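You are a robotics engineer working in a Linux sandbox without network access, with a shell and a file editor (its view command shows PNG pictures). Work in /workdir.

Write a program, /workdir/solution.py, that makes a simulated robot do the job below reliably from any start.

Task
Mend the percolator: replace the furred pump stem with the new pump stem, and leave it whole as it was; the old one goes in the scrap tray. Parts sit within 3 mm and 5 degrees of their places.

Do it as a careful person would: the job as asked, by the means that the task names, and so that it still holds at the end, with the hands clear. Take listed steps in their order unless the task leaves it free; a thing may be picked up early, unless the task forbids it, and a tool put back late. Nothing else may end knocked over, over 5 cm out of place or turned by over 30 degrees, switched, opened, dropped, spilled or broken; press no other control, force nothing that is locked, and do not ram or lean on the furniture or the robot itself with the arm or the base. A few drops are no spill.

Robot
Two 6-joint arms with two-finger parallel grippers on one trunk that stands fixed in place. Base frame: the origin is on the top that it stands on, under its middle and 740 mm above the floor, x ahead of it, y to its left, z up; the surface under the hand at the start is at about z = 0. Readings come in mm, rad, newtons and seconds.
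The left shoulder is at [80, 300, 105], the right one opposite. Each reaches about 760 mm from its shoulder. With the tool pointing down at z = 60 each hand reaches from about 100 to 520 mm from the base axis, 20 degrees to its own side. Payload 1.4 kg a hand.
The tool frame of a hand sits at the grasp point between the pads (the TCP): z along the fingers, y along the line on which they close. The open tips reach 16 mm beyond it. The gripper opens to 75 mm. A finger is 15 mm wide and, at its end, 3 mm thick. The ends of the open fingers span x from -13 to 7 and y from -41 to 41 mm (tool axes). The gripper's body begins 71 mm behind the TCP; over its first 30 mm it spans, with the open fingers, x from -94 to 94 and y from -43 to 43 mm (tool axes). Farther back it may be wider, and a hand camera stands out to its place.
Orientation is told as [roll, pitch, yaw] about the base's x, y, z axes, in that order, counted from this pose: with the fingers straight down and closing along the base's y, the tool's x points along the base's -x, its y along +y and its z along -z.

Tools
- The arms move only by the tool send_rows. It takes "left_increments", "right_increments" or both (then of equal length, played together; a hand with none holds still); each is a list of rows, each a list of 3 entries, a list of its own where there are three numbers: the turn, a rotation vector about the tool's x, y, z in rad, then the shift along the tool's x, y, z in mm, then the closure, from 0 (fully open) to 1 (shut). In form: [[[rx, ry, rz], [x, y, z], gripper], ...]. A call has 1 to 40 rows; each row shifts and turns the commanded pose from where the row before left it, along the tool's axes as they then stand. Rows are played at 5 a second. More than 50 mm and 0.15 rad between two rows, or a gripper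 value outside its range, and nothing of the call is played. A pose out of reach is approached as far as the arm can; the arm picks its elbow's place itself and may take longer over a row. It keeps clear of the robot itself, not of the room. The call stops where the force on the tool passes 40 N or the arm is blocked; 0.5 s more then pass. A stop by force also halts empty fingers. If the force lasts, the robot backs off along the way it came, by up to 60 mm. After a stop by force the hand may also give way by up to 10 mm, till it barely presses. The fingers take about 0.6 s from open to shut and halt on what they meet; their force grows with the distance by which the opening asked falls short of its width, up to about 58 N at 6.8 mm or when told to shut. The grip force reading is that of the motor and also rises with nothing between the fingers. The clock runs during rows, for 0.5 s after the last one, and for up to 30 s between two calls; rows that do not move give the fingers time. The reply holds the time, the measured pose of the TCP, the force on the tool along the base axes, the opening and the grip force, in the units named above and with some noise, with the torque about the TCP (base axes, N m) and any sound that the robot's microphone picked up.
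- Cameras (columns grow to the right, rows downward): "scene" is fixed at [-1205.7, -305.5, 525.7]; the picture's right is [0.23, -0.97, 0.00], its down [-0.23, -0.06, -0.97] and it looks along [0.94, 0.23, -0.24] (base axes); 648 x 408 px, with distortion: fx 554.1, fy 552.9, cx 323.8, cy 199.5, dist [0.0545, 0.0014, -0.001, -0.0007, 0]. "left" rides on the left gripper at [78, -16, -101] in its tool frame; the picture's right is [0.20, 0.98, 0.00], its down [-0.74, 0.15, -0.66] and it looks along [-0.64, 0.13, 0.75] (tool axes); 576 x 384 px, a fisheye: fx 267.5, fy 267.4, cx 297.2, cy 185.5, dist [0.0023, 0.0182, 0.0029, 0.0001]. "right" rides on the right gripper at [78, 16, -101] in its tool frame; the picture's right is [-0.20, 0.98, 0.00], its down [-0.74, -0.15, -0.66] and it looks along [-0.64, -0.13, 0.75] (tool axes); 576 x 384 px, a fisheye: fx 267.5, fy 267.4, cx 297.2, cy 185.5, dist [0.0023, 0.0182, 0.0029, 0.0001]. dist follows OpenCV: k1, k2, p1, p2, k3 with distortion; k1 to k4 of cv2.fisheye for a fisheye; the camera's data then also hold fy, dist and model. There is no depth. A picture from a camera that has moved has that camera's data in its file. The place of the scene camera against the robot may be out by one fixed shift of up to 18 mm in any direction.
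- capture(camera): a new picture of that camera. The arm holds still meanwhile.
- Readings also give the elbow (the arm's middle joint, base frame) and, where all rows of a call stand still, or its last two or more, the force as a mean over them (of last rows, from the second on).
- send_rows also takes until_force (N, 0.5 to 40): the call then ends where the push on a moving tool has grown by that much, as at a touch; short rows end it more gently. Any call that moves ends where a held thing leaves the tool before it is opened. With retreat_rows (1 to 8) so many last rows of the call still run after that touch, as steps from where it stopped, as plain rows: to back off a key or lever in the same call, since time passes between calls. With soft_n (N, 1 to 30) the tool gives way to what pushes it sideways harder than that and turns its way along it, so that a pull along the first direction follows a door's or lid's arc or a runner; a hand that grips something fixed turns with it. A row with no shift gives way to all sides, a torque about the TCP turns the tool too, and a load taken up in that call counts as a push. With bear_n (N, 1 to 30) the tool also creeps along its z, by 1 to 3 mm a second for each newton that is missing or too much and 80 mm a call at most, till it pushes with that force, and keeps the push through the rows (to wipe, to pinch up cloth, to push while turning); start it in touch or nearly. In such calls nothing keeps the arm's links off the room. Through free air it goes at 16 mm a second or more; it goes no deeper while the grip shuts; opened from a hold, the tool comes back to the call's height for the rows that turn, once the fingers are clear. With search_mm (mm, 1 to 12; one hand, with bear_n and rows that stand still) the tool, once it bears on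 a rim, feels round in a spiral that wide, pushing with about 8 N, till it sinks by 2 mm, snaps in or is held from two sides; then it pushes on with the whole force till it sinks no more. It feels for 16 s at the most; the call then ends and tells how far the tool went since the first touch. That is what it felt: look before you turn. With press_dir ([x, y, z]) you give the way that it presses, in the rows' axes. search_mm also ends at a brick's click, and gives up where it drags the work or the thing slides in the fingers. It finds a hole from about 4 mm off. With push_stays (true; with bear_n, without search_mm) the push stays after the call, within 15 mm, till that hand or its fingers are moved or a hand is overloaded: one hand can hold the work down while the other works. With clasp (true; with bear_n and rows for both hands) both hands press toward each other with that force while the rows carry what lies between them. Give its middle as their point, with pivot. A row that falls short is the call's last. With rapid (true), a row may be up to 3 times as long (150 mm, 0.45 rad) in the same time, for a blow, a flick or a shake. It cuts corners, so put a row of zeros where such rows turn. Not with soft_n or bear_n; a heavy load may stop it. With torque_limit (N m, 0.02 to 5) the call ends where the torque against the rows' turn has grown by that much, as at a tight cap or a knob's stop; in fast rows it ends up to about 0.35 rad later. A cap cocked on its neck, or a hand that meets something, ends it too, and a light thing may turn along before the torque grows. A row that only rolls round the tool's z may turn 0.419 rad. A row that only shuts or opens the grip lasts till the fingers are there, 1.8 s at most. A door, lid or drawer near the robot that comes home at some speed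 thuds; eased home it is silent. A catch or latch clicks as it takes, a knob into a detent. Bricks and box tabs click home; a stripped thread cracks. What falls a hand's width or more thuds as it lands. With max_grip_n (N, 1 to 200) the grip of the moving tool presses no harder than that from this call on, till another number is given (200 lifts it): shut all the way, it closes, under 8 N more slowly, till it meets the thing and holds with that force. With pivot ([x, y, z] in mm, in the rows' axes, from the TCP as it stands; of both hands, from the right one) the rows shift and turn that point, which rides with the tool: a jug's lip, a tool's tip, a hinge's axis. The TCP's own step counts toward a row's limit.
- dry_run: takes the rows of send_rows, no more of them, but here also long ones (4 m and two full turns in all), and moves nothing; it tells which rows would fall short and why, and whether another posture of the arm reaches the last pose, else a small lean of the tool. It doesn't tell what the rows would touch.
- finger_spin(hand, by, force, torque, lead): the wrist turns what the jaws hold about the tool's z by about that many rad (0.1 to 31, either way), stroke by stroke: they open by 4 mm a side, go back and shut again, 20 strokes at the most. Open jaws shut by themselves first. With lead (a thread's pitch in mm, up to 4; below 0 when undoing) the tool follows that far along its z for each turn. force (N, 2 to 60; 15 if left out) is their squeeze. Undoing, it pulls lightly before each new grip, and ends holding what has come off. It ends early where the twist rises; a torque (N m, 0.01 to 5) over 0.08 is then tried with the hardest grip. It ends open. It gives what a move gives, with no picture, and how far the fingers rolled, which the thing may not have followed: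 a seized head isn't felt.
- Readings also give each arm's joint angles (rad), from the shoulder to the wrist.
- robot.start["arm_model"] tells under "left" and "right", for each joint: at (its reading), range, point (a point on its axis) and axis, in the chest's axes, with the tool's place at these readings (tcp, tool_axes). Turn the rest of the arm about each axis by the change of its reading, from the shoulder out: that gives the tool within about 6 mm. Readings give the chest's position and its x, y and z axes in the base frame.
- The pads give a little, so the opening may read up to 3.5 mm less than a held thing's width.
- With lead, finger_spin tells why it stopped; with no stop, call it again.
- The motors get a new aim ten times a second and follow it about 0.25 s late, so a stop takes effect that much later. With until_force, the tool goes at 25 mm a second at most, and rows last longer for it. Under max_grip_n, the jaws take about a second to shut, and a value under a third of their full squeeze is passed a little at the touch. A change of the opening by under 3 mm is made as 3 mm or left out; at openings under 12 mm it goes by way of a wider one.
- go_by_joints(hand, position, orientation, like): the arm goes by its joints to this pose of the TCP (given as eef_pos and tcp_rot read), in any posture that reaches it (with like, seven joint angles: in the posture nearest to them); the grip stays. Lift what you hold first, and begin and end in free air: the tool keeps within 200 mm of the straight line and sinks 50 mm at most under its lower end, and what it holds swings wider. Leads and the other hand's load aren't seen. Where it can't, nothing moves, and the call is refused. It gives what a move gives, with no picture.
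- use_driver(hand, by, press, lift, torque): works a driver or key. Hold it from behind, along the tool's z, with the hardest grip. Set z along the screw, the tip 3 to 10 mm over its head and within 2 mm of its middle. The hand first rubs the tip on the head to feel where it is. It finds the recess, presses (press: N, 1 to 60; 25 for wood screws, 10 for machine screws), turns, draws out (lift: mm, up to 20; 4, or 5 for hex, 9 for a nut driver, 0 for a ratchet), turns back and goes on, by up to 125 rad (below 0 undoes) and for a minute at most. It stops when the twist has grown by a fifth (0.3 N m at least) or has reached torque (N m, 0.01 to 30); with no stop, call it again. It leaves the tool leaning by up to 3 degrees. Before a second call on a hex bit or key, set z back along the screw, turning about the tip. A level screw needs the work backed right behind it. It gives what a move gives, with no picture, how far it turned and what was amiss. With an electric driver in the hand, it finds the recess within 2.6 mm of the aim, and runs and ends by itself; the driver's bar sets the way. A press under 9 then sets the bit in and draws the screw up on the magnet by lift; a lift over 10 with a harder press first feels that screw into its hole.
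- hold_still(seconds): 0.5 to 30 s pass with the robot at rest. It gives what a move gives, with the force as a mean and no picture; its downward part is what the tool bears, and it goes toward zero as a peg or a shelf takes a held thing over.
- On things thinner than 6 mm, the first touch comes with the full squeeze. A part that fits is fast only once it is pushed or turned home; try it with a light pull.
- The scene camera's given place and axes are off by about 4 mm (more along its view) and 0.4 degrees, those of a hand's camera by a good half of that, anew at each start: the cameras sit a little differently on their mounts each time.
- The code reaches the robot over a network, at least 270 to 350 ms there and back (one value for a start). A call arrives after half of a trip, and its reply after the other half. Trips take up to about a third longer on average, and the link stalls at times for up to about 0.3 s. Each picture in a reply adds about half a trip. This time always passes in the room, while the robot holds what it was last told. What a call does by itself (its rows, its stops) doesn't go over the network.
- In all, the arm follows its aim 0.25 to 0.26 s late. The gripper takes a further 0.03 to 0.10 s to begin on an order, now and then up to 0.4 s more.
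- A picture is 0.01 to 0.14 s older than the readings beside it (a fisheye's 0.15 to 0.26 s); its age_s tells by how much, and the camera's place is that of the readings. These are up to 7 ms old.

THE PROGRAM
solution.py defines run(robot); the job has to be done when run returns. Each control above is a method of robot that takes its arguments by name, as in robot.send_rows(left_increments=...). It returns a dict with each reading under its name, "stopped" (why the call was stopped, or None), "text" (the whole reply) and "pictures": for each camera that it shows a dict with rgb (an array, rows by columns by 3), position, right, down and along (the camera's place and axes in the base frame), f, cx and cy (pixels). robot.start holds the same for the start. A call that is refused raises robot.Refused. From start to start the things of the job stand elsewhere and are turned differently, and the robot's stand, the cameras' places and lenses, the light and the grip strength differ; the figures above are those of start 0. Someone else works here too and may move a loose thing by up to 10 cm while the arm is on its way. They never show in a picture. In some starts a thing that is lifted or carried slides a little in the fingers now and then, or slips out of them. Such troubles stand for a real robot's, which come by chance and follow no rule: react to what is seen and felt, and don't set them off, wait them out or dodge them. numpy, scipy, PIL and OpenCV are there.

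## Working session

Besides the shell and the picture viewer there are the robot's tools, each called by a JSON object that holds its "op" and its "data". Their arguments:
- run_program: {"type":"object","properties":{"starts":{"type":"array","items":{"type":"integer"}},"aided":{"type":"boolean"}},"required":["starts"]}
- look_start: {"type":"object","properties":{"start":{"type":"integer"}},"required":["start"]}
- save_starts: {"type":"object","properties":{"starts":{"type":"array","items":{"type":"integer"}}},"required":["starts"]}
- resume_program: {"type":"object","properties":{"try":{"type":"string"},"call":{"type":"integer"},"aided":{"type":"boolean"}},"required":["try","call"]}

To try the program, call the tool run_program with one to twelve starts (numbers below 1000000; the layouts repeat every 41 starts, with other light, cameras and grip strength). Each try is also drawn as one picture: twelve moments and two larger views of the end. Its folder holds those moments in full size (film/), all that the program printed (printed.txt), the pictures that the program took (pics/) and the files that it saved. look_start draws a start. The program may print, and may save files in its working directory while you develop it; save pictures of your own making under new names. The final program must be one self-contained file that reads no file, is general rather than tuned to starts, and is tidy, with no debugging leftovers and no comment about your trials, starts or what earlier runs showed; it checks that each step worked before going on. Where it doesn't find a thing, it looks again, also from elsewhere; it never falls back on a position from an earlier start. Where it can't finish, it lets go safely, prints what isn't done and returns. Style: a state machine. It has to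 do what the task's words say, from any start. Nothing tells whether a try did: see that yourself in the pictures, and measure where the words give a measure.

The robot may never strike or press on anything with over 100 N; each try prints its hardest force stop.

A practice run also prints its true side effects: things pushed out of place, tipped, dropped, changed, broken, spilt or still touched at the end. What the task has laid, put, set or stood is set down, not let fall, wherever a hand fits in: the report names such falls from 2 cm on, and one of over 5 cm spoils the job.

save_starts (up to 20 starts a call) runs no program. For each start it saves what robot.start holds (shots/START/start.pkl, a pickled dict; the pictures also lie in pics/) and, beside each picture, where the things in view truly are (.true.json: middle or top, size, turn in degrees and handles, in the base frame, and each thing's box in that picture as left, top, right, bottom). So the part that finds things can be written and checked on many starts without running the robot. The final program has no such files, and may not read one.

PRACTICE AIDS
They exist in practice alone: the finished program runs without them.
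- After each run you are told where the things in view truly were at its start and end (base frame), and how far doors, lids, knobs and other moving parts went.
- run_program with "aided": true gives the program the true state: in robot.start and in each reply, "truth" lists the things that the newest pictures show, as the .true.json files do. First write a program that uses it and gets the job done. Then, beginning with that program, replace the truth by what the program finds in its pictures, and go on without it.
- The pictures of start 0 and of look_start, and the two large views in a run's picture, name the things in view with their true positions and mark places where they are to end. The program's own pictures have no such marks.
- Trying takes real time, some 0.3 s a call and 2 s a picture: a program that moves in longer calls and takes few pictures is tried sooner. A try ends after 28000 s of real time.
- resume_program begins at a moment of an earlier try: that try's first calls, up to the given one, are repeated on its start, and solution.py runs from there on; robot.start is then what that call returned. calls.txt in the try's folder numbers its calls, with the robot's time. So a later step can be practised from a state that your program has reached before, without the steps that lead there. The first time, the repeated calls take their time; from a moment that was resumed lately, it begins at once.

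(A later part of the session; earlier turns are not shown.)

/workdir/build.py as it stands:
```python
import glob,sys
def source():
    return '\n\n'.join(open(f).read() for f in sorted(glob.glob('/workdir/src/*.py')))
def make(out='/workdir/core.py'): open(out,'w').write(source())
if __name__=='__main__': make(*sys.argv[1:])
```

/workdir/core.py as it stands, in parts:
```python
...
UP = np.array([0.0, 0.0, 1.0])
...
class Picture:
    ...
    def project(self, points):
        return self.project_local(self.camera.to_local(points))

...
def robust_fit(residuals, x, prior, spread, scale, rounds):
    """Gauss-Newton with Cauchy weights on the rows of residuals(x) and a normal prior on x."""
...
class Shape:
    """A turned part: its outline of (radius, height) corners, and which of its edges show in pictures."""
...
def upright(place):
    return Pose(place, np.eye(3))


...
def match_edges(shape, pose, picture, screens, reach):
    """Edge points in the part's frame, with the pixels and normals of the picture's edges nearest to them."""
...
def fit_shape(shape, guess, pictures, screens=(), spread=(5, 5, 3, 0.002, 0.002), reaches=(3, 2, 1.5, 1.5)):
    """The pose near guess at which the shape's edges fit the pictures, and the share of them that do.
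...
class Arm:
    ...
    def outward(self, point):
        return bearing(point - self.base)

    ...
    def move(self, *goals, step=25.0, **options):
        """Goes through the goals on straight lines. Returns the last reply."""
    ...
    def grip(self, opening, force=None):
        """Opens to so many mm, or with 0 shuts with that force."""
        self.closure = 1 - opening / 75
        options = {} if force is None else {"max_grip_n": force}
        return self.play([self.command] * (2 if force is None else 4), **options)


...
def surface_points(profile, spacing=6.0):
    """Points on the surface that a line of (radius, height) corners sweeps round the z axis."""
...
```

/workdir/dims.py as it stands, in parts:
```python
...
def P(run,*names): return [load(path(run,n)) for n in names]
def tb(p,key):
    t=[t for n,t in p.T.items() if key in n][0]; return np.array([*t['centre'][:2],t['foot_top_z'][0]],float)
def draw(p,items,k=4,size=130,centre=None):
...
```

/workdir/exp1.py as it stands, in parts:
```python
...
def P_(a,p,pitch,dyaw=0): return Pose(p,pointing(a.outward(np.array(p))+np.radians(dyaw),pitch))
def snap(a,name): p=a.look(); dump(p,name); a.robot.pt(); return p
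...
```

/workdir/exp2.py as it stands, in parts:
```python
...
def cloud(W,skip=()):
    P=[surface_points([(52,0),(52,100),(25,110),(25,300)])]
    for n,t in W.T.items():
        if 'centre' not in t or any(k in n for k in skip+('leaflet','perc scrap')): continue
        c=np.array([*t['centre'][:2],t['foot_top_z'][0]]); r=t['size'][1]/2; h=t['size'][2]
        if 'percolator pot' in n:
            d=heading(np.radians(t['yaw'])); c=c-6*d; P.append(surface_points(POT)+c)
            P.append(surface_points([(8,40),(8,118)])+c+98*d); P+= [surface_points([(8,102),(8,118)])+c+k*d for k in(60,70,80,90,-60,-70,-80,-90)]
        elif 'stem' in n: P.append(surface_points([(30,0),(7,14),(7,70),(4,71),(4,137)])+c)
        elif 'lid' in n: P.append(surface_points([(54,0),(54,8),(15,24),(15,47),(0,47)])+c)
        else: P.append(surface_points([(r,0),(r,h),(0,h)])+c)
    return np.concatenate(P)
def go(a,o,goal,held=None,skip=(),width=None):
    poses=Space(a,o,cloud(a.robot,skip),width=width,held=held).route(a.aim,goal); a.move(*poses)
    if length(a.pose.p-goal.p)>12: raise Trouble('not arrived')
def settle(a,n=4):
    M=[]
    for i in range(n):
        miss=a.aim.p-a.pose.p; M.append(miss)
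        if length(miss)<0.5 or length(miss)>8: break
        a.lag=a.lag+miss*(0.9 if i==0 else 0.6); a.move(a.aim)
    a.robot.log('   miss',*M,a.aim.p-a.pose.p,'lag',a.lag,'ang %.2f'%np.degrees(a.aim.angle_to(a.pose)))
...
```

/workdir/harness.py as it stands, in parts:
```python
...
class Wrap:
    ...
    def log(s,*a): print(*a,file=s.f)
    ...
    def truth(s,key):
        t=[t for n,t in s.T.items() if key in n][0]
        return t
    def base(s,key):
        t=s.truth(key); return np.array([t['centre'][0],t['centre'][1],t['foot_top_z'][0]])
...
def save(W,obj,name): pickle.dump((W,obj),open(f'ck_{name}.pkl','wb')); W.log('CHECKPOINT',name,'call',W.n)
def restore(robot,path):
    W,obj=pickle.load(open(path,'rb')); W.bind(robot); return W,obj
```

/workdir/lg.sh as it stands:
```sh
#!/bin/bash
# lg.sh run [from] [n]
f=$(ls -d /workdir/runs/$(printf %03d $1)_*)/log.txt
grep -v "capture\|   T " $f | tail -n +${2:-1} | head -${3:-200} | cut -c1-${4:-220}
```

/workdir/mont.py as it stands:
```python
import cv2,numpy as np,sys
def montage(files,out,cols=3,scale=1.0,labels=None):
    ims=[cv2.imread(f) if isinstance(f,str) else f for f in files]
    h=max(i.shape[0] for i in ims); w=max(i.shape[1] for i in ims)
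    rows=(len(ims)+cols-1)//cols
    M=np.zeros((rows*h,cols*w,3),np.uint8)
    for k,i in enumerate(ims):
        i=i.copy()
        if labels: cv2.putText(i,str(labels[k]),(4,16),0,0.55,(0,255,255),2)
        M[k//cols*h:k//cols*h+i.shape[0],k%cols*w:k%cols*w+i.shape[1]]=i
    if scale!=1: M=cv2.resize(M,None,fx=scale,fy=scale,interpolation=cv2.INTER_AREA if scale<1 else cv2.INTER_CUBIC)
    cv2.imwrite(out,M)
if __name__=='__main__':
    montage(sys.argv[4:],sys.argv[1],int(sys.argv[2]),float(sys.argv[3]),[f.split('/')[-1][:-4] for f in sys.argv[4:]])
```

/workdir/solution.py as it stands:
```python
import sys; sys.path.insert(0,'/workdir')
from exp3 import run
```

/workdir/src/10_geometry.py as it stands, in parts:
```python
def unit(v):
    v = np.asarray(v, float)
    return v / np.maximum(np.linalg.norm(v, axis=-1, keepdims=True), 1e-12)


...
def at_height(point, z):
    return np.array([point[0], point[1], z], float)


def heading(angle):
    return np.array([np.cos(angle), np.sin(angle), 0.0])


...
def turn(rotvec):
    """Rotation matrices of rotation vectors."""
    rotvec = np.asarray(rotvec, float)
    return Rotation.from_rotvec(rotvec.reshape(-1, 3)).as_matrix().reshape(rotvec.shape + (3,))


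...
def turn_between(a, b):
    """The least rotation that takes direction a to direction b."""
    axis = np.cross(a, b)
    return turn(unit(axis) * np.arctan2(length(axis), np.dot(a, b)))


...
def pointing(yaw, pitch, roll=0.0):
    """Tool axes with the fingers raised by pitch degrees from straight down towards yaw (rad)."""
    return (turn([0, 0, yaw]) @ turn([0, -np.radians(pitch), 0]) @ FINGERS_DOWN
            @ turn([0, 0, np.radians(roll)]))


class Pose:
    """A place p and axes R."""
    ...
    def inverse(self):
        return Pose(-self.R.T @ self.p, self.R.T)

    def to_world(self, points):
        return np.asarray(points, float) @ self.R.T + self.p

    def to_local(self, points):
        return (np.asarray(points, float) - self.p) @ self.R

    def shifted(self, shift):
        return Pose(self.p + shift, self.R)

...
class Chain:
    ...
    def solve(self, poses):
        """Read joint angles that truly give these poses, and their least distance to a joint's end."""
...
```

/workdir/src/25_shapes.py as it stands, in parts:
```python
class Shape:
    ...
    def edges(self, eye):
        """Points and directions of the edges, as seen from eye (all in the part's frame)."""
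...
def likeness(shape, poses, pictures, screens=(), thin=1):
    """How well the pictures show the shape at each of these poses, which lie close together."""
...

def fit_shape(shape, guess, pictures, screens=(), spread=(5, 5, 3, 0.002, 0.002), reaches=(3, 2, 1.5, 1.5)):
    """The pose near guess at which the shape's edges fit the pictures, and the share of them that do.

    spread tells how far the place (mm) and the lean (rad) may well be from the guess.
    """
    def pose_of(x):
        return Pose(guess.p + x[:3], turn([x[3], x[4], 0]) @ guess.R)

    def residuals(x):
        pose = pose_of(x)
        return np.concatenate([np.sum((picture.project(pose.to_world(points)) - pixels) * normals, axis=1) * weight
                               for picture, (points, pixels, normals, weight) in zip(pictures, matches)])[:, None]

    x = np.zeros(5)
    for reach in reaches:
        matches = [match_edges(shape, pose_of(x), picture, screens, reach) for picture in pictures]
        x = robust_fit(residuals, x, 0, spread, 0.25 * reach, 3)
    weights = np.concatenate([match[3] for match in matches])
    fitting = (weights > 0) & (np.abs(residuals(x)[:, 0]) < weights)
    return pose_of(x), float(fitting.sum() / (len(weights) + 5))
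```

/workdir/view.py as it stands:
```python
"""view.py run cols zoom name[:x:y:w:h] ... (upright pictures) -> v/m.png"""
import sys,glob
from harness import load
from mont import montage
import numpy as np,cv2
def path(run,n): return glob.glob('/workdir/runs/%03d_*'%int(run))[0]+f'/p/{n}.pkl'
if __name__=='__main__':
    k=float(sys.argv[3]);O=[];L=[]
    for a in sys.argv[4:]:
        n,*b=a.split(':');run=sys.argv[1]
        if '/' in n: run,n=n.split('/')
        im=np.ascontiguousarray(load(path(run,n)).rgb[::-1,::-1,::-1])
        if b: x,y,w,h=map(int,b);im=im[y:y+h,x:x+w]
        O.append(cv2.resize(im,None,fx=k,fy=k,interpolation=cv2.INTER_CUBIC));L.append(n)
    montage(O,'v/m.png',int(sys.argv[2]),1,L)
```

```bash
cd /workdir
cat > src/26_parts.py <<'E'
POT = Shape(outline=[(0, 0), (58, 0), (53.4, 125), (50.3, 125), (54, 4), (0, 4)],
            rings=[(53.4, 124.3), (50.4, 125)])
LID = Shape(outline=[(0, 0), (49, 0), (49, 6), (54, 6), (54, 7), (35, 15), (14, 20), (14.5, 40), (11, 46), (0, 47)],
            rings=[(54, 7), (11.3, 45.3)], sides=[(14.4, 22, 14.6, 38)])
SPREADER = Shape(outline=[(0, 0), (44, 0), (44, 2), (10.4, 6), (10.4, 15), (0, 15)],
                 rings=[(44, 2), (10.3, 14.7), (4, 14.7)], sides=[(10.4, 8, 10.4, 14)])
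BASKET = Shape(outline=[(0, 0), (41, 0), (43.5, 40), (41, 40), (39, 2), (6.6, 2), (6.6, 40), (0, 40)],
               rings=[(43.5, 39.3), (41, 40), (6.6, 40), (4, 40), (41, 0)], sides=[(6.6, 8, 6.6, 38), (41.3, 4, 43.3, 37)])
STEM = Shape(outline=[(0, 0), (30, 0), (30, 2.5), (18, 9), (3.5, 13), (3.5, 53), (8.2, 53), (8.2, 55), (3.5, 55),
                      (3.5, 137), (0, 137)],
             rings=[(30.1, 2.5), (8.2, 54), (3.3, 137)], sides=[(3.5, 15, 3.5, 50), (3.5, 73, 3.5, 135)])
SPRING = Shape(outline=[(0, 0), (6.8, 0), (6.8, 16), (0, 16)], rings=[(6.5, 15.5)], sides=[(7, 1, 7, 15)])
E
python build.py; cat > train.py <<'E'
from dims import *
import copy
def train(sh,groups,rounds=4,anchor=0):
    """groups: list of (pictures, guess pose, screens, spread)"""
    for it in range(rounds):
        obs=[];Q=[]
        for pics,g,scr,spread in groups:
            pose,q=fit_shape(sh,g,pics,scr,spread=spread,reaches=(6,4,3,2,1.5,1.5))
            for p in pics:
                e,q=fit_shape(sh,pose,[p],scr,spread=(2,2,2,spread[3],spread[4]));obs.append((p,e,scr));Q.append(q)
        out=[]
        for i,(r,z) in enumerate(sh.rings):
            one=copy.copy(sh);one.rings=sh.rings[i:i+1];one.sides=sh.sides[:0]
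            A=[];b=[];n=0
            for p,e,scr in obs:
                pts,pix,nor,w=match_edges(one,e,p,scr,1.5);n+=len(w)
                if not len(w): continue
                f=lambda P_:np.sum((p.project(e.to_world(P_))-pix)*nor,1)*w
                r0=f(pts);A.append(np.stack([f(pts+0.1*unit(pts*[1,1,0]))-r0,f(pts+0.1*UP)-r0],1)*10);b.append(r0)
            A=np.concatenate(A);b=np.concatenate(b);ww=1/np.sqrt(1+(b/.4)**2)
            d=-np.linalg.solve((A*ww[:,None]).T@(A*ww[:,None])+np.eye(2)*3,(A*ww[:,None]).T@(b*ww))
            out.append('(%.2f,%.2f) d(%.2f,%.2f) hit%.2f sd%.2f'%(r,z,*d,np.mean(b!=0),b[b!=0].std()))
            if i!=anchor: sh.rings[i]+=d
        for i,s in enumerate(sh.sides):
            one=copy.copy(sh);one.rings=sh.rings[:0];one.sides=sh.sides[i:i+1];A=[];b=[]
            for p,e,scr in obs:
                pts,pix,nor,w=match_edges(one,e,p,scr,1.5)
                if not len(w): continue
                f=lambda P_:np.sum((p.project(e.to_world(P_))-pix)*nor,1)*w
                r0=f(pts);A.append((f(pts+0.1*unit(pts*[1,1,0]))-r0)*10);b.append(r0)
            A=np.concatenate(A);b=np.concatenate(b);d=-(A@b)/(A@A+1)
            out.append('side %s d%.2f hit%.2f sd%.2f'%(np.round(s,2).tolist(),d,np.mean(b!=0),b[b!=0].std()));sh.sides[i,[0,2]]+=d
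    print('\n'.join(out),'\nQ',np.round(Q,2).tolist());return obs
if __name__=='__main__':
    T=(5,5,5,.002,.002);F=(5,5,5,.03,.03);O=[]
    def G(run,names,key,spread=T,scr=(),dz=0):
        p=P(run,*names.split());return (p,upright(tb(p[-1],key)+dz),scr,spread)
    for name,sh,groups in [
      ('lid',LID,[G(14,'lid_put lid_put2 lid_put3','lid'),G(12,'lid_put lid_put2','lid'),G(12,'lid_far lid_hover','lid'),G(14,'lid_held','lid',F),G(14,'lid_over','lid',F)]),
      ('spr',SPREADER,[G(14,'spr_put spr_put2 spr_put3','spreader'),G(12,'spr_put spr_put2','spreader'),G(14,'spr_held','spreader',F),G(14,'spr_over','spreader',F)]),
      ('bas',BASKET,[G(14,'bas_put bas_put2 bas_put3','grounds'),G(14,'bas_held','grounds',F),G(14,'bas_over','grounds',F)]),
      ('stem',STEM,[G(15,'A0 A1 A3','furred'),G(15,'B0 B1 B3','new pump')]),
      ('pot',POT,[G(15,'empty0 empty1 empty2 empty3','percolator pot',dz=-6*heading(-1.08)),G(15,'A0 A2 old_put3','percolator pot',dz=-6*heading(-1.08))])]:
        print(name);obs=train(sh,groups)
        O+=[draw(p,[(sh,e)],2,190) for p,e,_ in (obs[0],obs[2],obs[-2],obs[-1])]
    montage(O,'v/m.png',4,1,['']*20)
E
python train.py
```

```text
lid
(54.00,7.00) d(-0.00,0.00) hit0.98 sd0.16
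(11.07,45.28) d(-0.01,-0.01) hit0.85 sd0.26
side [14.4, 22.0, 14.6, 38.0] d0.00 hit0.88 sd0.39 
Q [0.93, 0.89, 0.88, 0.94, 0.83, 0.85, 0.86, 0.79, 0.85]
spr
(44.00,2.00) d(-0.00,-0.01) hit0.98 sd0.25
(10.23,14.81) d(-0.00,0.02) hit0.87 sd0.39
(3.89,14.75) d(-0.00,0.01) hit1.00 sd0.23
side [10.24, 8.0, 10.24, 14.0] d-0.00 hit0.95 sd0.34 
Q [0.88, 0.95, 0.94, 0.91, 0.9, 0.73, 0.82]
bas
(43.50,39.30) d(-0.02,0.00) hit0.91 sd0.46
(40.85,39.84) d(-0.02,-0.02) hit0.81 sd0.58
(6.67,39.58) d(-0.04,-0.17) hit0.82 sd0.66
(3.93,40.29) d(-0.02,0.07) hit0.88 sd0.65
(41.34,0.49) d(0.10,0.17) hit0.50 sd0.40
side [6.59, 8.0, 6.59, 38.0] d-0.03 hit0.76 sd0.40
side [41.22, 4.0, 43.22, 37.0] d-0.02 hit0.58 sd0.54 
Q [0.54, 0.53, 0.7, 0.54, 0.66]
stem
(30.10,2.50) d(0.05,0.04) hit0.99 sd0.26
(7.92,53.56) d(-0.02,-0.07) hit0.88 sd0.54
(3.17,136.94) d(-0.04,-0.02) hit0.89 sd0.50
side [3.31, 15.0, 3.31, 50.0] d0.00 hit0.97 sd0.24
side [3.3, 73.0, 3.3, 135.0] d-0.00 hit0.99 sd0.30 
Q [0.88, 0.92, 0.89, 0.83, 0.84, 0.86]
pot
(53.40,124.30) d(-0.01,0.03) hit0.92 sd0.51
(50.42,124.97) d(0.01,-0.01) hit1.00 sd0.26 
Q [0.85, 0.96, 0.95, 0.84, 0.78, 0.76, 0.78]
```

View /workdir/v/m.png

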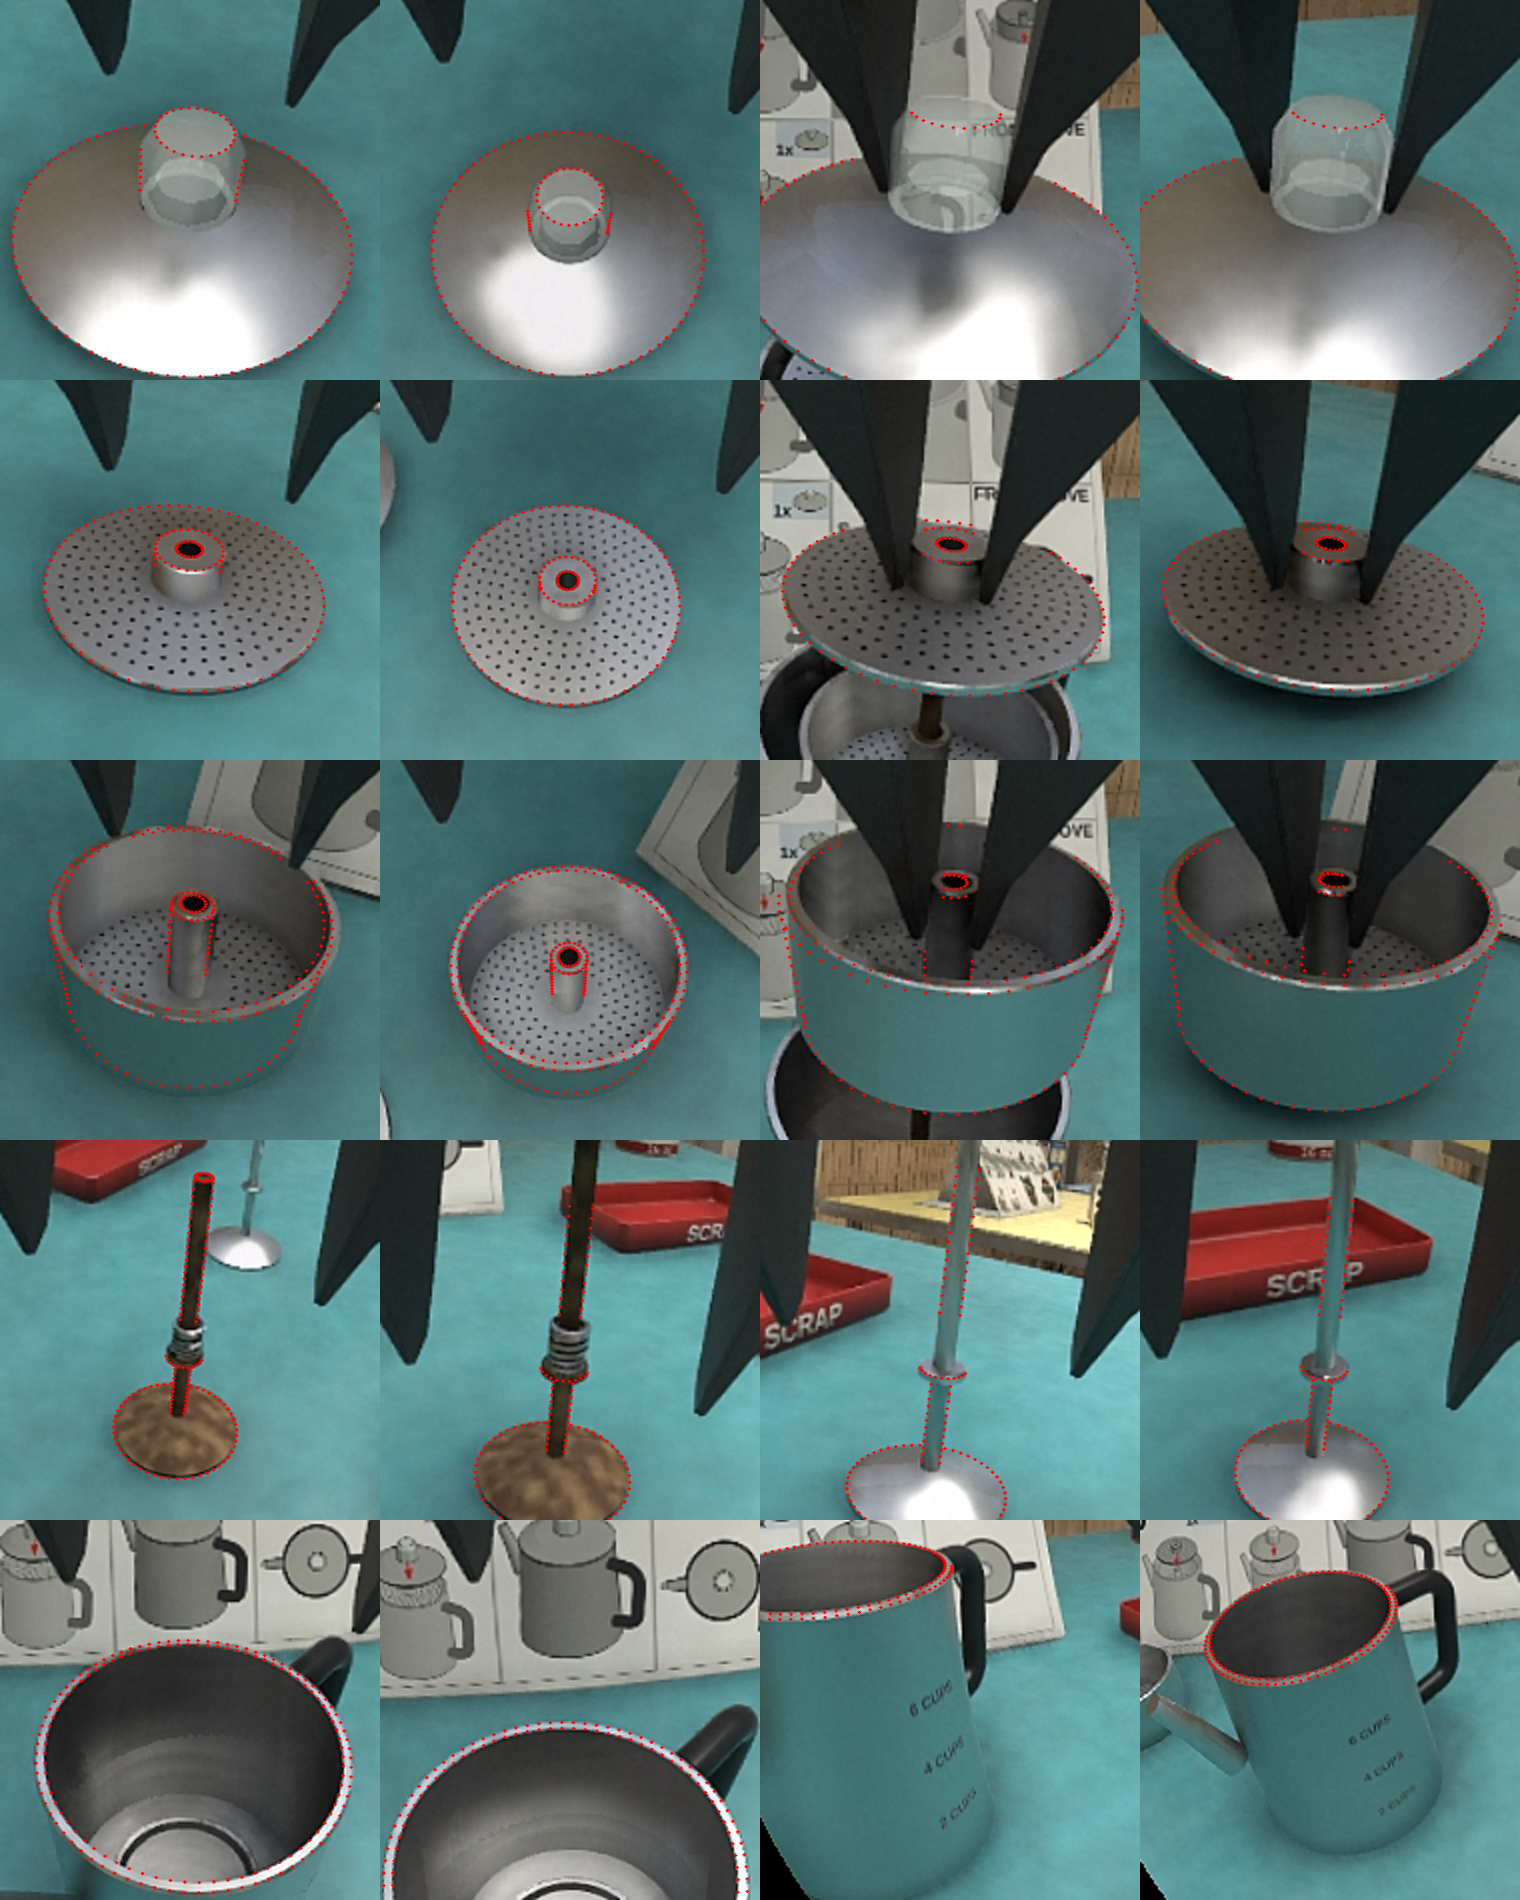

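```bash
cd /workdir && python - <<'E'
s=open('src/25_shapes.py').read()
i=s.index('def fit_shape')
s=s[:i]+'''def fit_shape(shape, guess, pictures, screens=(), spread=(5, 5, 3, 0.002, 0.002), reaches=(3, 2, 1.5, 1.5), prior=None):
    """The pose near guess at which the shape's edges fit the pictures, and the share of them that do.

    spread tells how far the place (mm) and the lean (rad) may well be from prior, or else from guess.
    """
    prior = prior or guess

    def pose_of(x):
        return Pose(prior.p + x[:3], turn([x[3], x[4], 0]) @ prior.R)

    def residuals(x):
        pose = pose_of(x)
        return np.concatenate([np.sum((picture.project(pose.to_world(points)) - pixels) * normals, axis=1) * weight
                               for picture, (points, pixels, normals, weight) in zip(pictures, matches)])[:, None]

    x = np.concatenate([guess.p - prior.p, np.cross(prior.R[:, 2], guess.R[:, 2])[:2]])
    for reach in reaches:
        matches = [match_edges(shape, pose_of(x), picture, screens, reach) for picture in pictures]
        x = robust_fit(residuals, x, 0, spread, 0.25 * reach, 3)
    weights = np.concatenate([match[3] for match in matches])
    fitting = (weights > 0) & (np.abs(residuals(x)[:, 0]) < weights)
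    return pose_of(x), float(fitting.sum() / (len(weights) + 5))


def span(reach, step):
    """Values from -reach to reach, with 0 in the middle."""
    count = int(round(reach / step))
    return step * np.arange(-count, count + 1)


def best_fit(shape, poses, pictures, screens, spread, prior, tries=4):
    """Fits the shape from the likeliest few of these poses; returns the best pose and its share of fitting edges."""
    scores = likeness(shape, poses, pictures, screens, thin=2)
    marks = np.array([np.concatenate([pose.p, 40 * pose.R[:, 2]]) for pose in poses])
    fits = []
    for _ in range(tries):
        best = int(np.argmax(scores))
        fits.append(fit_shape(shape, poses[best], pictures, screens, spread, prior=prior))
        scores[np.linalg.norm(marks - marks[best], axis=1) < 2.0] = -1
    return max(fits, key=lambda fit: likeness(shape, [fit[0]], pictures, screens)[0])


def fit_standing(shape, guess, pictures, screens=(), across=6.0, height=4.0, lean=0.003):
    """Fits a shape that stands within so many mm of guess."""
    poses = [guess.shifted([x, y, z]) for x in span(across, 1.0) for y in span(across, 1.0) for z in span(height, 1.3)]
    return best_fit(shape, poses, pictures, screens, (across, across, max(height / 2, 0.05), lean, lean), guess)


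def fit_held(shape, guess, picture, pivot):
    """Fits a shape that may have slid between the fingers and turned about the point pivot."""
    x_axis, y_axis, z_axis = picture.tool.R.T
    turned = [Pose(pivot, turn(y_axis * angle)) * guess.shifted(-pivot) for angle in span(0.21, 0.03)]
    poses = [pose.shifted(x * x_axis + z * z_axis) for pose in turned for x in span(4, 1.0) for z in span(6, 1.0)]
    return best_fit(shape, poses, [picture], (), (4, 4, 4, 0.05, 0.05), guess, tries=6)
'''
open('src/25_shapes.py','w').write(s)
s=open('train.py').read()
s=s.replace('''            pose,q=fit_shape(sh,g,pics,scr,spread=spread,reaches=(6,4,3,2,1.5,1.5))
            for p in pics:
                e,q=fit_shape(sh,pose,[p],scr,spread=(2,2,2,spread[3],spread[4]));obs.append((p,e,scr));Q.append(q)''','''            for p in pics:
                if spread[3]>.01: e,q=fit_held(sh,g,p,p.tool.to_world([0,0,8]))
                else: e,q=fit_standing(sh,g,[p],scr,5,6,0.005)
                obs.append((p,e,scr));Q.append(q);E.append(e.p-g.p)''').replace('obs=[];Q=[]','obs=[];Q=[];E=[]').replace("tolist());return obs","tolist(),*E);return obs").replace('rounds=4','rounds=3')
open('train.py','w').write(s)
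E
python build.py; time python train.py
```

```text
lid
(54.00,7.00) d(0.00,0.00) hit0.98 sd0.16
(11.10,45.27) d(-0.03,-0.01) hit0.85 sd0.25
side [14.41, 22.0, 14.61, 38.0] d-0.00 hit0.88 sd0.39 
Q [0.93, 0.89, 0.88, 0.94, 0.83, 0.86, 0.87, 0.79, 0.84] [1.8 0.4 1.3] [1.7 0.6 1. ] [1.4 0.9 0.7] [ 2.  -0.4  1.4] [ 1.8 -0.2  1.2] [-0.  -0.   0.4] [-0.3  0.   0.5] [-0.2  0.4  2.1] [ 1.  -0.4  3.5]
spr
(44.00,2.00) d(-0.00,-0.00) hit0.98 sd0.22
(10.25,14.76) d(-0.01,0.01) hit0.86 sd0.37
(3.92,14.67) d(-0.01,-0.00) hit1.00 sd0.19
side [10.25, 8.0, 10.25, 14.0] d-0.00 hit0.95 sd0.34 
Q [0.87, 0.95, 0.94, 0.91, 0.9, 0.77, 0.82] [ 1.7 -0.9 -1. ] [ 2.4  0.4 -1.9] [ 1.8  1.3 -2.7] [ 1.   0.1 -0.5] [ 2.1  0.1 -2.4] [ 0.  -0.4  2. ] [ 0.3 -0.2  0. ]
bas
(43.50,39.30) d(0.05,0.05) hit0.96 sd0.45
(40.84,39.98) d(-0.09,0.01) hit0.85 sd0.48
(6.88,39.66) d(0.08,-0.10) hit0.76 sd0.49
(3.87,40.12) d(-0.01,0.09) hit0.98 sd0.51
(41.25,0.33) d(0.14,0.10) hit0.50 sd0.33
side [6.83, 8.0, 6.83, 38.0] d0.07 hit0.77 sd0.43
side [41.38, 4.0, 43.38, 37.0] d0.03 hit0.65 sd0.50 
Q [0.64, 0.69, 0.69, 0.57, 0.62] [ 0.4 -1.2 -3.2] [ 1.2 -1.8 -4.2] [ 1.   1.2 -4.3] [-2.5  0.8  0.7] [-2.8 -1.7 -1.7]
stem
(30.10,2.50) d(0.05,0.04) hit0.99 sd0.22
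(7.97,53.70) d(0.00,-0.06) hit0.83 sd0.48
(3.24,136.96) d(-0.08,-0.05) hit0.83 sd0.40
side [3.31, 15.0, 3.31, 50.0] d-0.01 hit0.98 sd0.24
side [3.3, 73.0, 3.3, 135.0] d-0.00 hit0.98 sd0.30 
Q [0.9, 0.92, 0.94, 0.86, 0.85, 0.85] [-3.1  2.7  3. ] [-3.3  4.9  4. ] [-3.   2.5  3.3] [-1.7 -1.3 -1.6] [-3.3 -0.4  1. ] [-3.  -0.2  1. ]
pot
(53.40,124.30) d(-0.02,0.02) hit0.92 sd0.49
(50.43,124.99) d(0.01,-0.01) hit1.00 sd0.28 
Q [0.85, 0.96, 0.95, 0.84, 0.76, 0.82, 0.74] [-0.6 -0.8 -2.7] [-0.9 -0.8 -2.2] [-0.4 -0.7 -2.1] [ 0.7 -0.7 -3.4] [ 1.8  0.5 -1.1] [-0.2  1.4 -0.6] [ 1.8  2.1 -1.6]
real	0m7.441s
user	0m7.114s
sys	0m0.488s
```

```bash
cd /workdir && cat > t_bas.py <<'E'
from dims import *
O=[]
for run,n in ((14,'bas_put'),(14,'bas_put3'),(14,'bas_over'),(14,'bas_held')):
    p=P(run,n)[0];g=upright(tb(p,'grounds'))
    e,q=(fit_standing(BASKET,g,[p],(),5,6,0.005) if 'put' in n else fit_held(BASKET,g,p,p.tool.to_world([0,0,8])))
    print(n,q,e.p-g.p,e.R[:,2]*57.3, p.tool.to_local(e.to_world([0,0,40])))
    O.append(draw(p,[(BASKET,e)],4,190))
montage(O,'v/m.png',2,1,['']*20)
E
python t_bas.py
```

```text
bas_put 0.5668016194331984 [ 0.9 -0.8 -3.7] [ 0.5 -0.4 57.3] [ 6.7  2.1 43.4]
bas_put3 0.6875 [ 1.2  1.2 -4.5] [-0.  -0.1 57.3] [ 9.9  4.3 85.4]
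bas_over 0.49079754601226994 [-2.1 -2.1 -2.6] [ 2.2  1.8 57.2] [-6.6  0.8  6.2]
bas_held 0.55625 [-2.4  0.8  0.4] [ 3.9 -2.2 57.1] [-7.   0.4  6.6]
```

View /workdir/v/m.png

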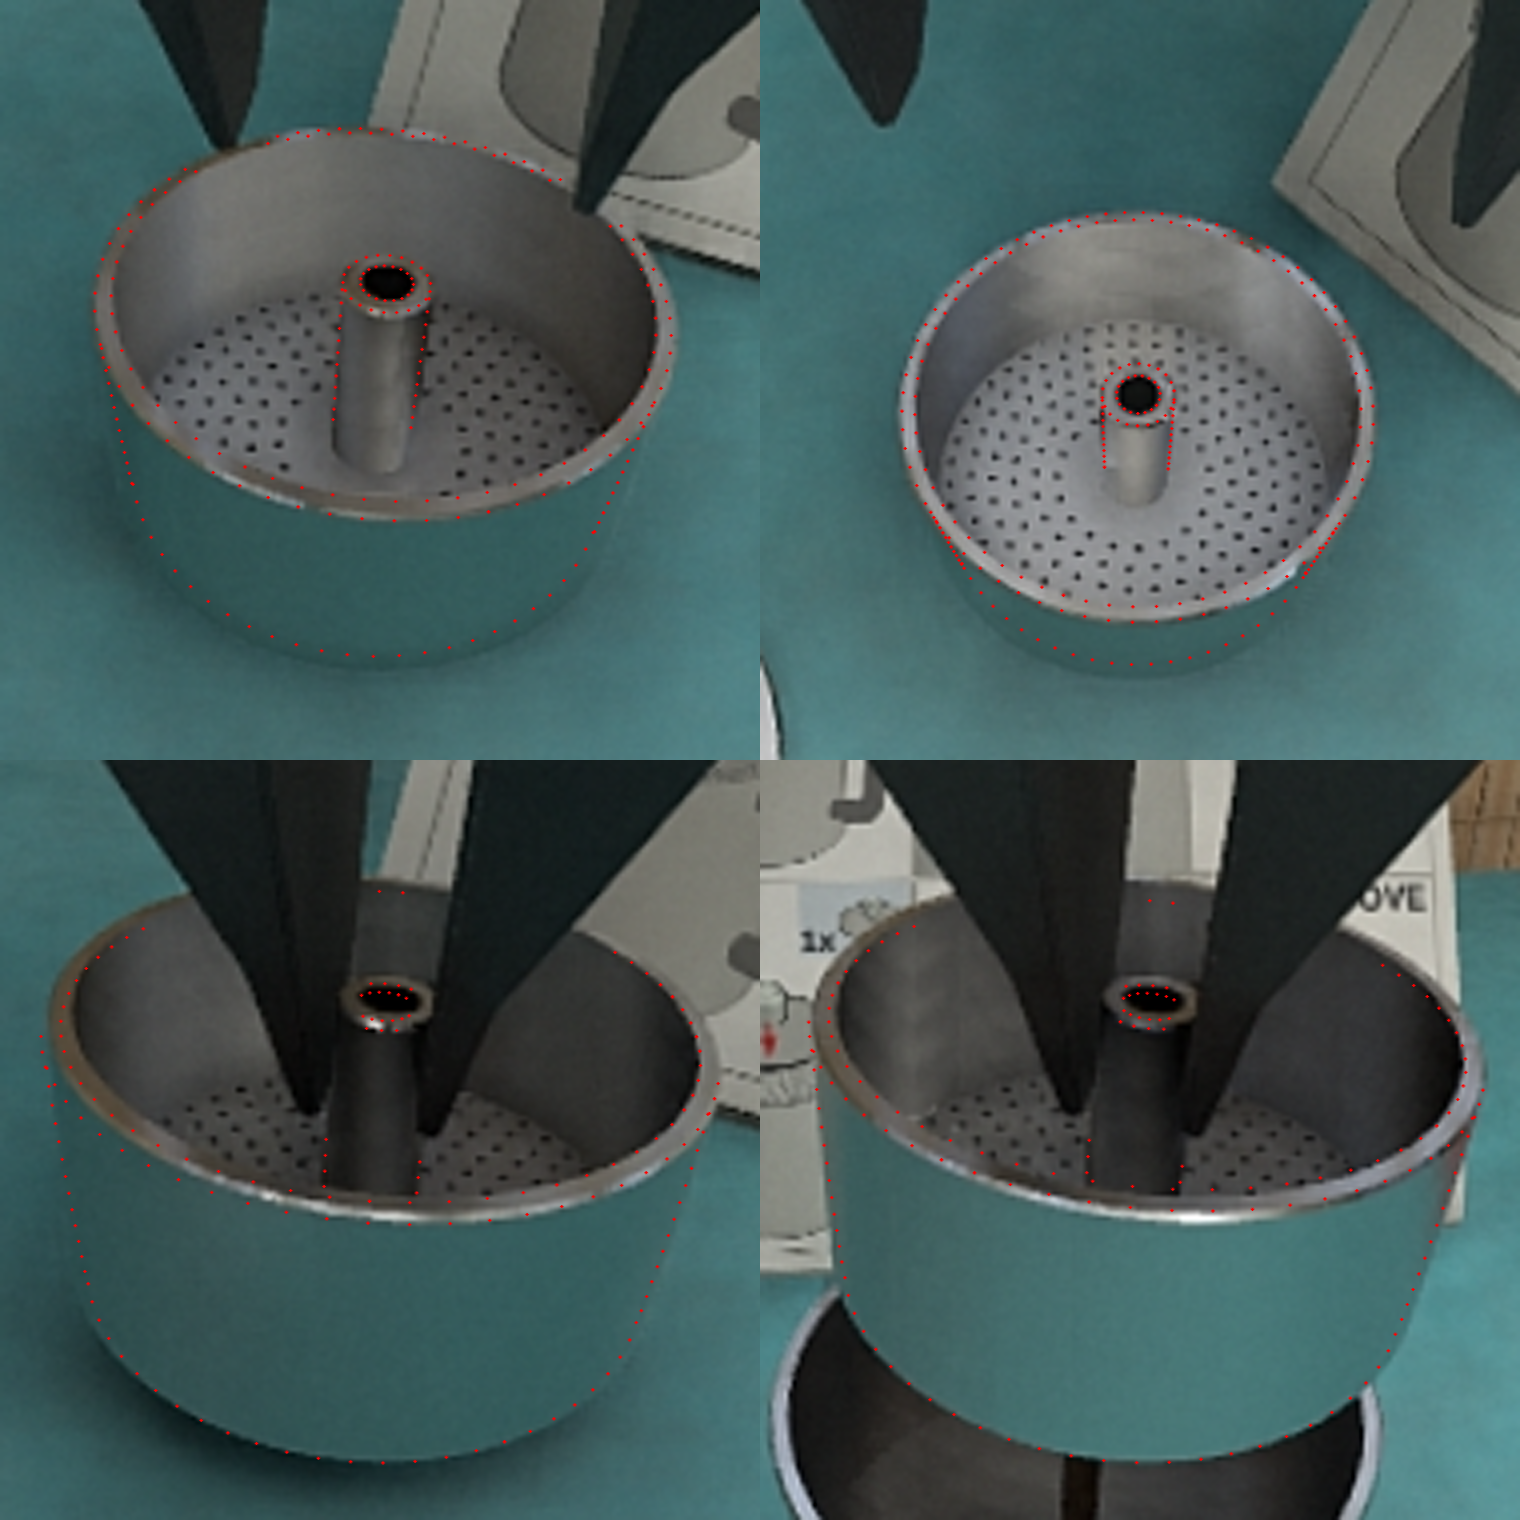

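```bash
cd /workdir && python - <<'E'
s=open('src/26_parts.py').read()
i=s.index('BASKET');j=s.index('STEM =')
s=s[:i]+'''BASKET = Shape(outline=[(0, 0), (43, 0), (43.5, 1), (43.5, 39), (42.5, 40), (40.2, 40), (40.2, 3), (6.7, 3), (6.7, 40), (0, 40)],
               rings=[(43.5, 39.2), (40.2, 39.8), (6.7, 39.7), (3.9, 39.8), (43.2, 0.3), (40.2, 3)],
               sides=[(6.7, 8, 6.7, 38), (43.5, 4, 43.5, 37)])
'''+s[j:]
s=s.replace("(10.3, 14.7), (4, 14.7)], sides=[(10.4, 8, 10.4, 14)]","(10.25, 14.75), (3.9, 14.7)], sides=[(10.25, 8, 10.25, 14)]")
s=s.replace("rings=[(30.1, 2.5), (8.2, 54), (3.3, 137)], sides=[(3.5, 15, 3.5, 50), (3.5, 73, 3.5, 135)]","rings=[(30.1, 2.5), (8, 53.7), (3.2, 137)], sides=[(3.3, 15, 3.3, 50), (3.3, 73, 3.3, 135)]")
s=s.replace("(3.5, 13), (3.5, 53), (8.2, 53), (8.2, 55), (3.5, 55),\n                      (3.5, 137)","(3.3, 13), (3.3, 53), (8, 53), (8, 55), (3.3, 55),\n                      (3.3, 137)")
s=s.replace("(11.3, 45.3)","(11.1, 45.3)")
open('src/26_parts.py','w').write(s)
E
python build.py; python train.py | sed -n '/^bas/,/^stem/p'; python t_bas.py
```

```text
bas
bas_put 0.7052238805970149 [-0.4 -1.5 -2. ] [ 0.4 -0.2 57.3] [ 7.4  1.6 41.3]
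bas_put3 0.7326388888888888 [ 0.1  0.6 -2.7] [ 0.5 -0.1 57.3] [10.5  4.1 83.5]
bas_over 0.8128342245989305 [ 0.  -1.  -1.9] [ 0.9 -0.4 57.3] [-8.   0.3  5.9]
bas_held 0.8288770053475936 [ 0.5 -0.5  1.4] [ 0.2 -0.9 57.3] [-7.9  0.2  5.8]Traceback (most recent call last):
  File "/workdir/train.py", line 45, in <module>
    print(name);obs=train(sh,groups)
                    ~~~~~^^^^^^^^^^^
  File "/workdir/train.py", line 32, in train
    A=np.concatenate(A);b=np.concatenate(b);d=-(A@b)/(A@A+1)
ValueError: need at least one array to concatenate
```

```bash
cd /workdir && sed -i 's/sh.sides\[i,\[0,2\]\]+=d/sh.sides[i,[0,2]]+=0*d/' train.py && python train.py | sed -n '/^bas/,/^stem/p'
```

```text
bas
(43.50,39.20) d(-0.02,0.00) hit0.91 sd0.34
(40.43,39.82) d(0.04,0.00) hit0.90 sd0.25
(7.10,39.45) d(0.16,-0.05) hit0.71 sd0.36
(3.77,39.76) d(-0.01,0.01) hit1.00 sd0.21
(43.51,0.97) d(0.10,0.19) hit0.81 sd0.19
(40.53,2.71) d(0.06,-0.08) hit0.65 sd0.26
side [6.7, 8.0, 6.7, 38.0] d0.18 hit0.77 sd0.48
side [43.5, 4.0, 43.5, 37.0] d-0.22 hit0.75 sd0.46 
Q [0.72, 0.71, 0.74, 0.86, 0.82] [-0.3 -1.5 -2.2] [ 0.  -1.9 -2.8] [ 0.2  0.8 -3.1] [ 0.6 -0.4  1.3] [-0.1 -1.  -1.9]
stem
```

```bash
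cd /workdir && python - <<'E'
s=open('src/26_parts.py').read()
i=s.index('BASKET');j=s.index('STEM =')
s=s[:i]+'''BASKET = Shape(outline=[(0, 0), (43.5, 0), (43.5, 39), (42.5, 40), (40.7, 40), (40.7, 2.7), (6.8, 2.7), (6.8, 39.5), (0, 39.8)],
               rings=[(43.5, 39.2), (40.45, 39.8), (6.9, 39.5), (3.8, 39.8), (43.5, 1), (40.5, 2.7)],
               sides=[(6.8, 8, 6.8, 38), (43.5, 4, 43.5, 37)])
'''+s[j:]
open('src/26_parts.py','w').write(s)
E
python build.py; cat > exp4.py <<'E'
from exp2 import *
def grab(a,o,name,sh,guess,hz,pitch,along,opening,force,up=35,screens=()):
    g=P_(a,guess+[0,0,hz],pitch); g=g.shifted(-along*g.R[:,2])
    go(a,o,g.shifted([0,0,up+10])); a.closure=1-opening/75; a.move(g.shifted([0,0,up])); p=snap(a,name+'_hover')
    e,q=fit_standing(sh,upright(guess),[p],screens); a.robot.log('fit',name,e.p-guess,q)
    g=g.shifted(e.p-guess); a.move(g.shifted([0,0,12]),step=8); settle(a,2); a.move(g,step=6); settle(a,2); a.grip(0,force)
    return a.pose.inverse()*e
def inhand(a,name,sh,G):
    p=snap(a,name); e,q=fit_held(sh,p.tool*G,p,p.tool.to_world([0,0,8])); G2=p.tool.inverse()*e
    a.robot.log('inhand',G2.p,'moved',G2.p-G.p,'lean',e.R[:,2]*57.3,'q %.2f'%q); return G2
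def tool_for(a,G,place,R):
    R=turn_between((R@G.R)[:,2],UP)@R
    return Pose(place-R@G.p,R)
def find_tip(a,name,G,pot,R,lift):
    P=[]; side=np.cross(UP,heading(a.outward(pot)))
    for i,s in enumerate((-65,65)):
        a.move(tool_for(a,G,pot+[0,0,lift]+s*side,R)); P.append(snap(a,f'{name}{i}'))
    return P
def trials(a,name,sh,G,tip,R,offs,depth=12):
    out=heading(a.outward(tip)); side=np.cross(UP,out)
    for k,(u,v) in enumerate(offs):
        t=tool_for(a,G,tip+u*out+v*side,R)
        a.move(t.shifted([0,0,14])); a.move(t.shifted([0,0,5]),step=3); settle(a,4); b=(a.pose*G).p-tip
        r=a.move(t.shifted([0,0,-depth]),step=1.5,until_force=3); c=(a.pose*G).p-tip
        snap(a,f'{name}_t{k}')
        a.robot.log('TRIAL',(u,v),'before %.1f %.1f'%(b@out,b@side),'after %.1f %.1f z %.1f'%(c@out,c@side,c[2]),'STOP' if r['stopped'] else 'in',a.force, a.robot.truth('furred')['centre'],a.robot.truth('furred')['tilt'])
        a.move(Pose(at_height(a.aim.p,t.p[2]+14),a.aim.R),step=4)
        G=inhand(a,f'{name}_h{k}',sh,G)
    return G
def run(robot):
    W,(L,R)=restore(robot,'/workdir/runs/014_start6/ck_bas.pkl')
    G=grab(L,R,'bas',BASKET,W.base('grounds'),32,22,10,36,30)
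    L.move(L.aim.shifted([0,0,60])); G=inhand(L,'bas_in',BASKET,G)
    pot=at_height(W.base('percolator pot'),0)-6*heading(np.radians(-62)); Rr=pointing(L.outward(pot),22)
    side=np.cross(UP,heading(L.outward(pot)))
    held=G.to_world(surface_points([(0,0),(44,0),(44,40)],12))
    go(L,R,tool_for(L,G,pot+[0,0,160]+65*side,Rr),held,('basket',))
    P=find_tip(L,'tip',G,pot,Rr,160)[::-1]
    for ps in ([P[0]],[P[1]],P):
        fits=[]
        e,q=fit_standing(POT,upright(pot),ps,[(BASKET,p.tool*G) for p in ps[:1]])
        s,qs=fit_standing(STEM,e.shifted([0,0,4]),ps,[(POT,e)],4,0)
        W.log('pot',e.p-pot,'%.2f'%q,'stem',s.p-e.p,'%.2f'%qs)
    tip=s.to_world([0,0,137]); save(W,(L,R,G,tip,Rr),'thread')
    trials(L,'bas',BASKET,G,tip,Rr,[(0,0),(0,1.5),(0,-1.5),(1.5,0),(-1.5,0),(0,3),(0,-3),(3,0),(-3,0)])
E
sed -i 's/exp3/exp4/' solution.py
```

```text
(no output)
```

{"op": "resume_program", "data": {"try": "runs/014_start6", "call": 137, "aided": true}}

```text
start 6: the program crashed; ended at 234 s after 17 calls; force stops 0; side effects: perc basket is still touched; picture: runs/016_start6/film.png
truly, at the start (base frame, mm): percolator pot middle [321.0, 145.0, 63.0], turned -55.0 degrees; new pump stem middle [216.0, -125.0, 69.0], turned 72.0 degrees; percolator lid middle [318.0, 150.0, 143.0], turned -55.0 degrees; perc scrap top [400.0, -200.0, 4.0], turned -90.0 degrees; scrap tray middle [400.0, -200.0, 14.0], turned -90.0 degrees; percolator leaflet middle [588.0, 142.0, 133.0], turned -98.0 degrees; coffee can middle [720.0, -400.0, 70.0], turned -100.0 degrees
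truly, at the end (base frame, mm): percolator pot middle [329.0, 148.0, 63.0], turned -62.0 degrees; new pump stem middle [216.0, -125.0, 69.0], turned 72.0 degrees; basket spring middle [324.0, 152.0, 67.0], turned -61.0 degrees; grounds basket middle [356.0, 210.0, 181.0], turned -54.0 degrees; spreader plate middle [314.0, 369.0, 8.0], turned -10.0 degrees; percolator lid middle [237.0, 479.0, 24.0], turned 11.0 degrees; furred pump stem middle [325.0, 152.0, 73.0], turned -61.0 degrees; perc scrap top [400.0, -200.0, 4.0], turned -90.0 degrees; percolator leaflet middle [588.0, 142.0, 133.0], turned -98.0 degrees; scrap tray middle [400.0, -200.0, 14.0], turned -90.0 degrees
Traceback (most recent call last):
  File "/workdir/exp4.py", line 41, in run
    e,q=fit_standing(POT,upright(pot),ps,[(BASKET,p.tool*G) for p in ps[:1]])
        ~~~~~~~~~~~~^^^^^^^^^^^^^^^^^^^^^^^^^^^^^^^^^^^^^^^^^^^^^^^^^^^^^^^^^
  File "/workdir/core.py", line 529, in fit_standing
    return best_fit(shape, poses, pictures, screens, (across, across, max(height / 2, 0.05), lean, lean), guess)
  File "/workdir/core.py", line 516, in best_fit
    scores = likeness(shape, poses, pictures, screens, thin=2)
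  File "/workdir/core.py", line 456, in likeness
    points, directions = visible_edges(shape, poses[len(poses) // 2], picture, screens)
                         ~~~~~~~~~~~~~^^^^^^^^^^^^^^^^^^^^^^^^^^^^^^^^^^^^^^^^^^^^^^^^^
  File "/workdir/core.py", line 428, in visible_edges
    points, directions = shape.edges(pose.to_local(picture.camera.p))
                         ^^^^^^^^^^^
AttributeError: 'list' object has no attribute 'edges'
```

```bash
cd /workdir && ./lg.sh 16 | grep -v " send "
```

```text
fit bas [-0.1 -0.7 -2.9] 0.7167832167832168
   miss [-0.4  0.5 -0.6] [-0.4  0.6 -0.6] [-0.1  0.6 -0.2] lag [ 0.9  0.5 -0.1] ang 0.11
   miss [-0.4  0.4 -0.3] [ 0.4 -0.2  0.5] [ 0.4 -0.2  0.6] lag [ 0.7  0.8 -0.1] ang 0.19
inhand [12.3  0.4 38.4] moved [ 0.3  0.3 -0.7] lean [ 0.8  0.  57.3] q 0.82
```

```bash
cd /workdir && sed -i 's/^POT=/POTP=/; s/surface_points(POT)/surface_points(POTP)/' exp2.py
```

```text
(no output)
```

{"op": "resume_program", "data": {"try": "runs/014_start6", "call": 137, "aided": true}}

```text
start 6: the program ran to its end; ended at 334 s after 92 calls; force stops 0; side effects: perc basket is still touched; picture: runs/017_start6/film.png
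truly, at the start (base frame, mm): percolator pot middle [321.0, 145.0, 63.0], turned -55.0 degrees; new pump stem middle [216.0, -125.0, 69.0], turned 72.0 degrees; percolator lid middle [318.0, 150.0, 143.0], turned -55.0 degrees; perc scrap top [400.0, -200.0, 4.0], turned -90.0 degrees; scrap tray middle [400.0, -200.0, 14.0], turned -90.0 degrees; percolator leaflet middle [588.0, 142.0, 133.0], turned -98.0 degrees; coffee can middle [720.0, -400.0, 70.0], turned -100.0 degrees
truly, at the end (base frame, mm): percolator pot middle [329.0, 148.0, 63.0], turned -62.0 degrees; new pump stem middle [216.0, -125.0, 69.0], turned 72.0 degrees; basket spring middle [326.0, 153.0, 67.0], turned -61.0 degrees; grounds basket middle [319.0, 155.0, 175.0], turned -54.0 degrees; spreader plate middle [314.0, 369.0, 8.0], turned -10.0 degrees; percolator lid middle [237.0, 479.0, 24.0], turned 11.0 degrees; furred pump stem middle [325.0, 153.0, 73.0], turned -60.0 degrees; perc scrap top [400.0, -200.0, 4.0], turned -90.0 degrees; percolator leaflet middle [588.0, 142.0, 133.0], turned -98.0 degrees; scrap tray middle [400.0, -200.0, 14.0], turned -90.0 degrees
```

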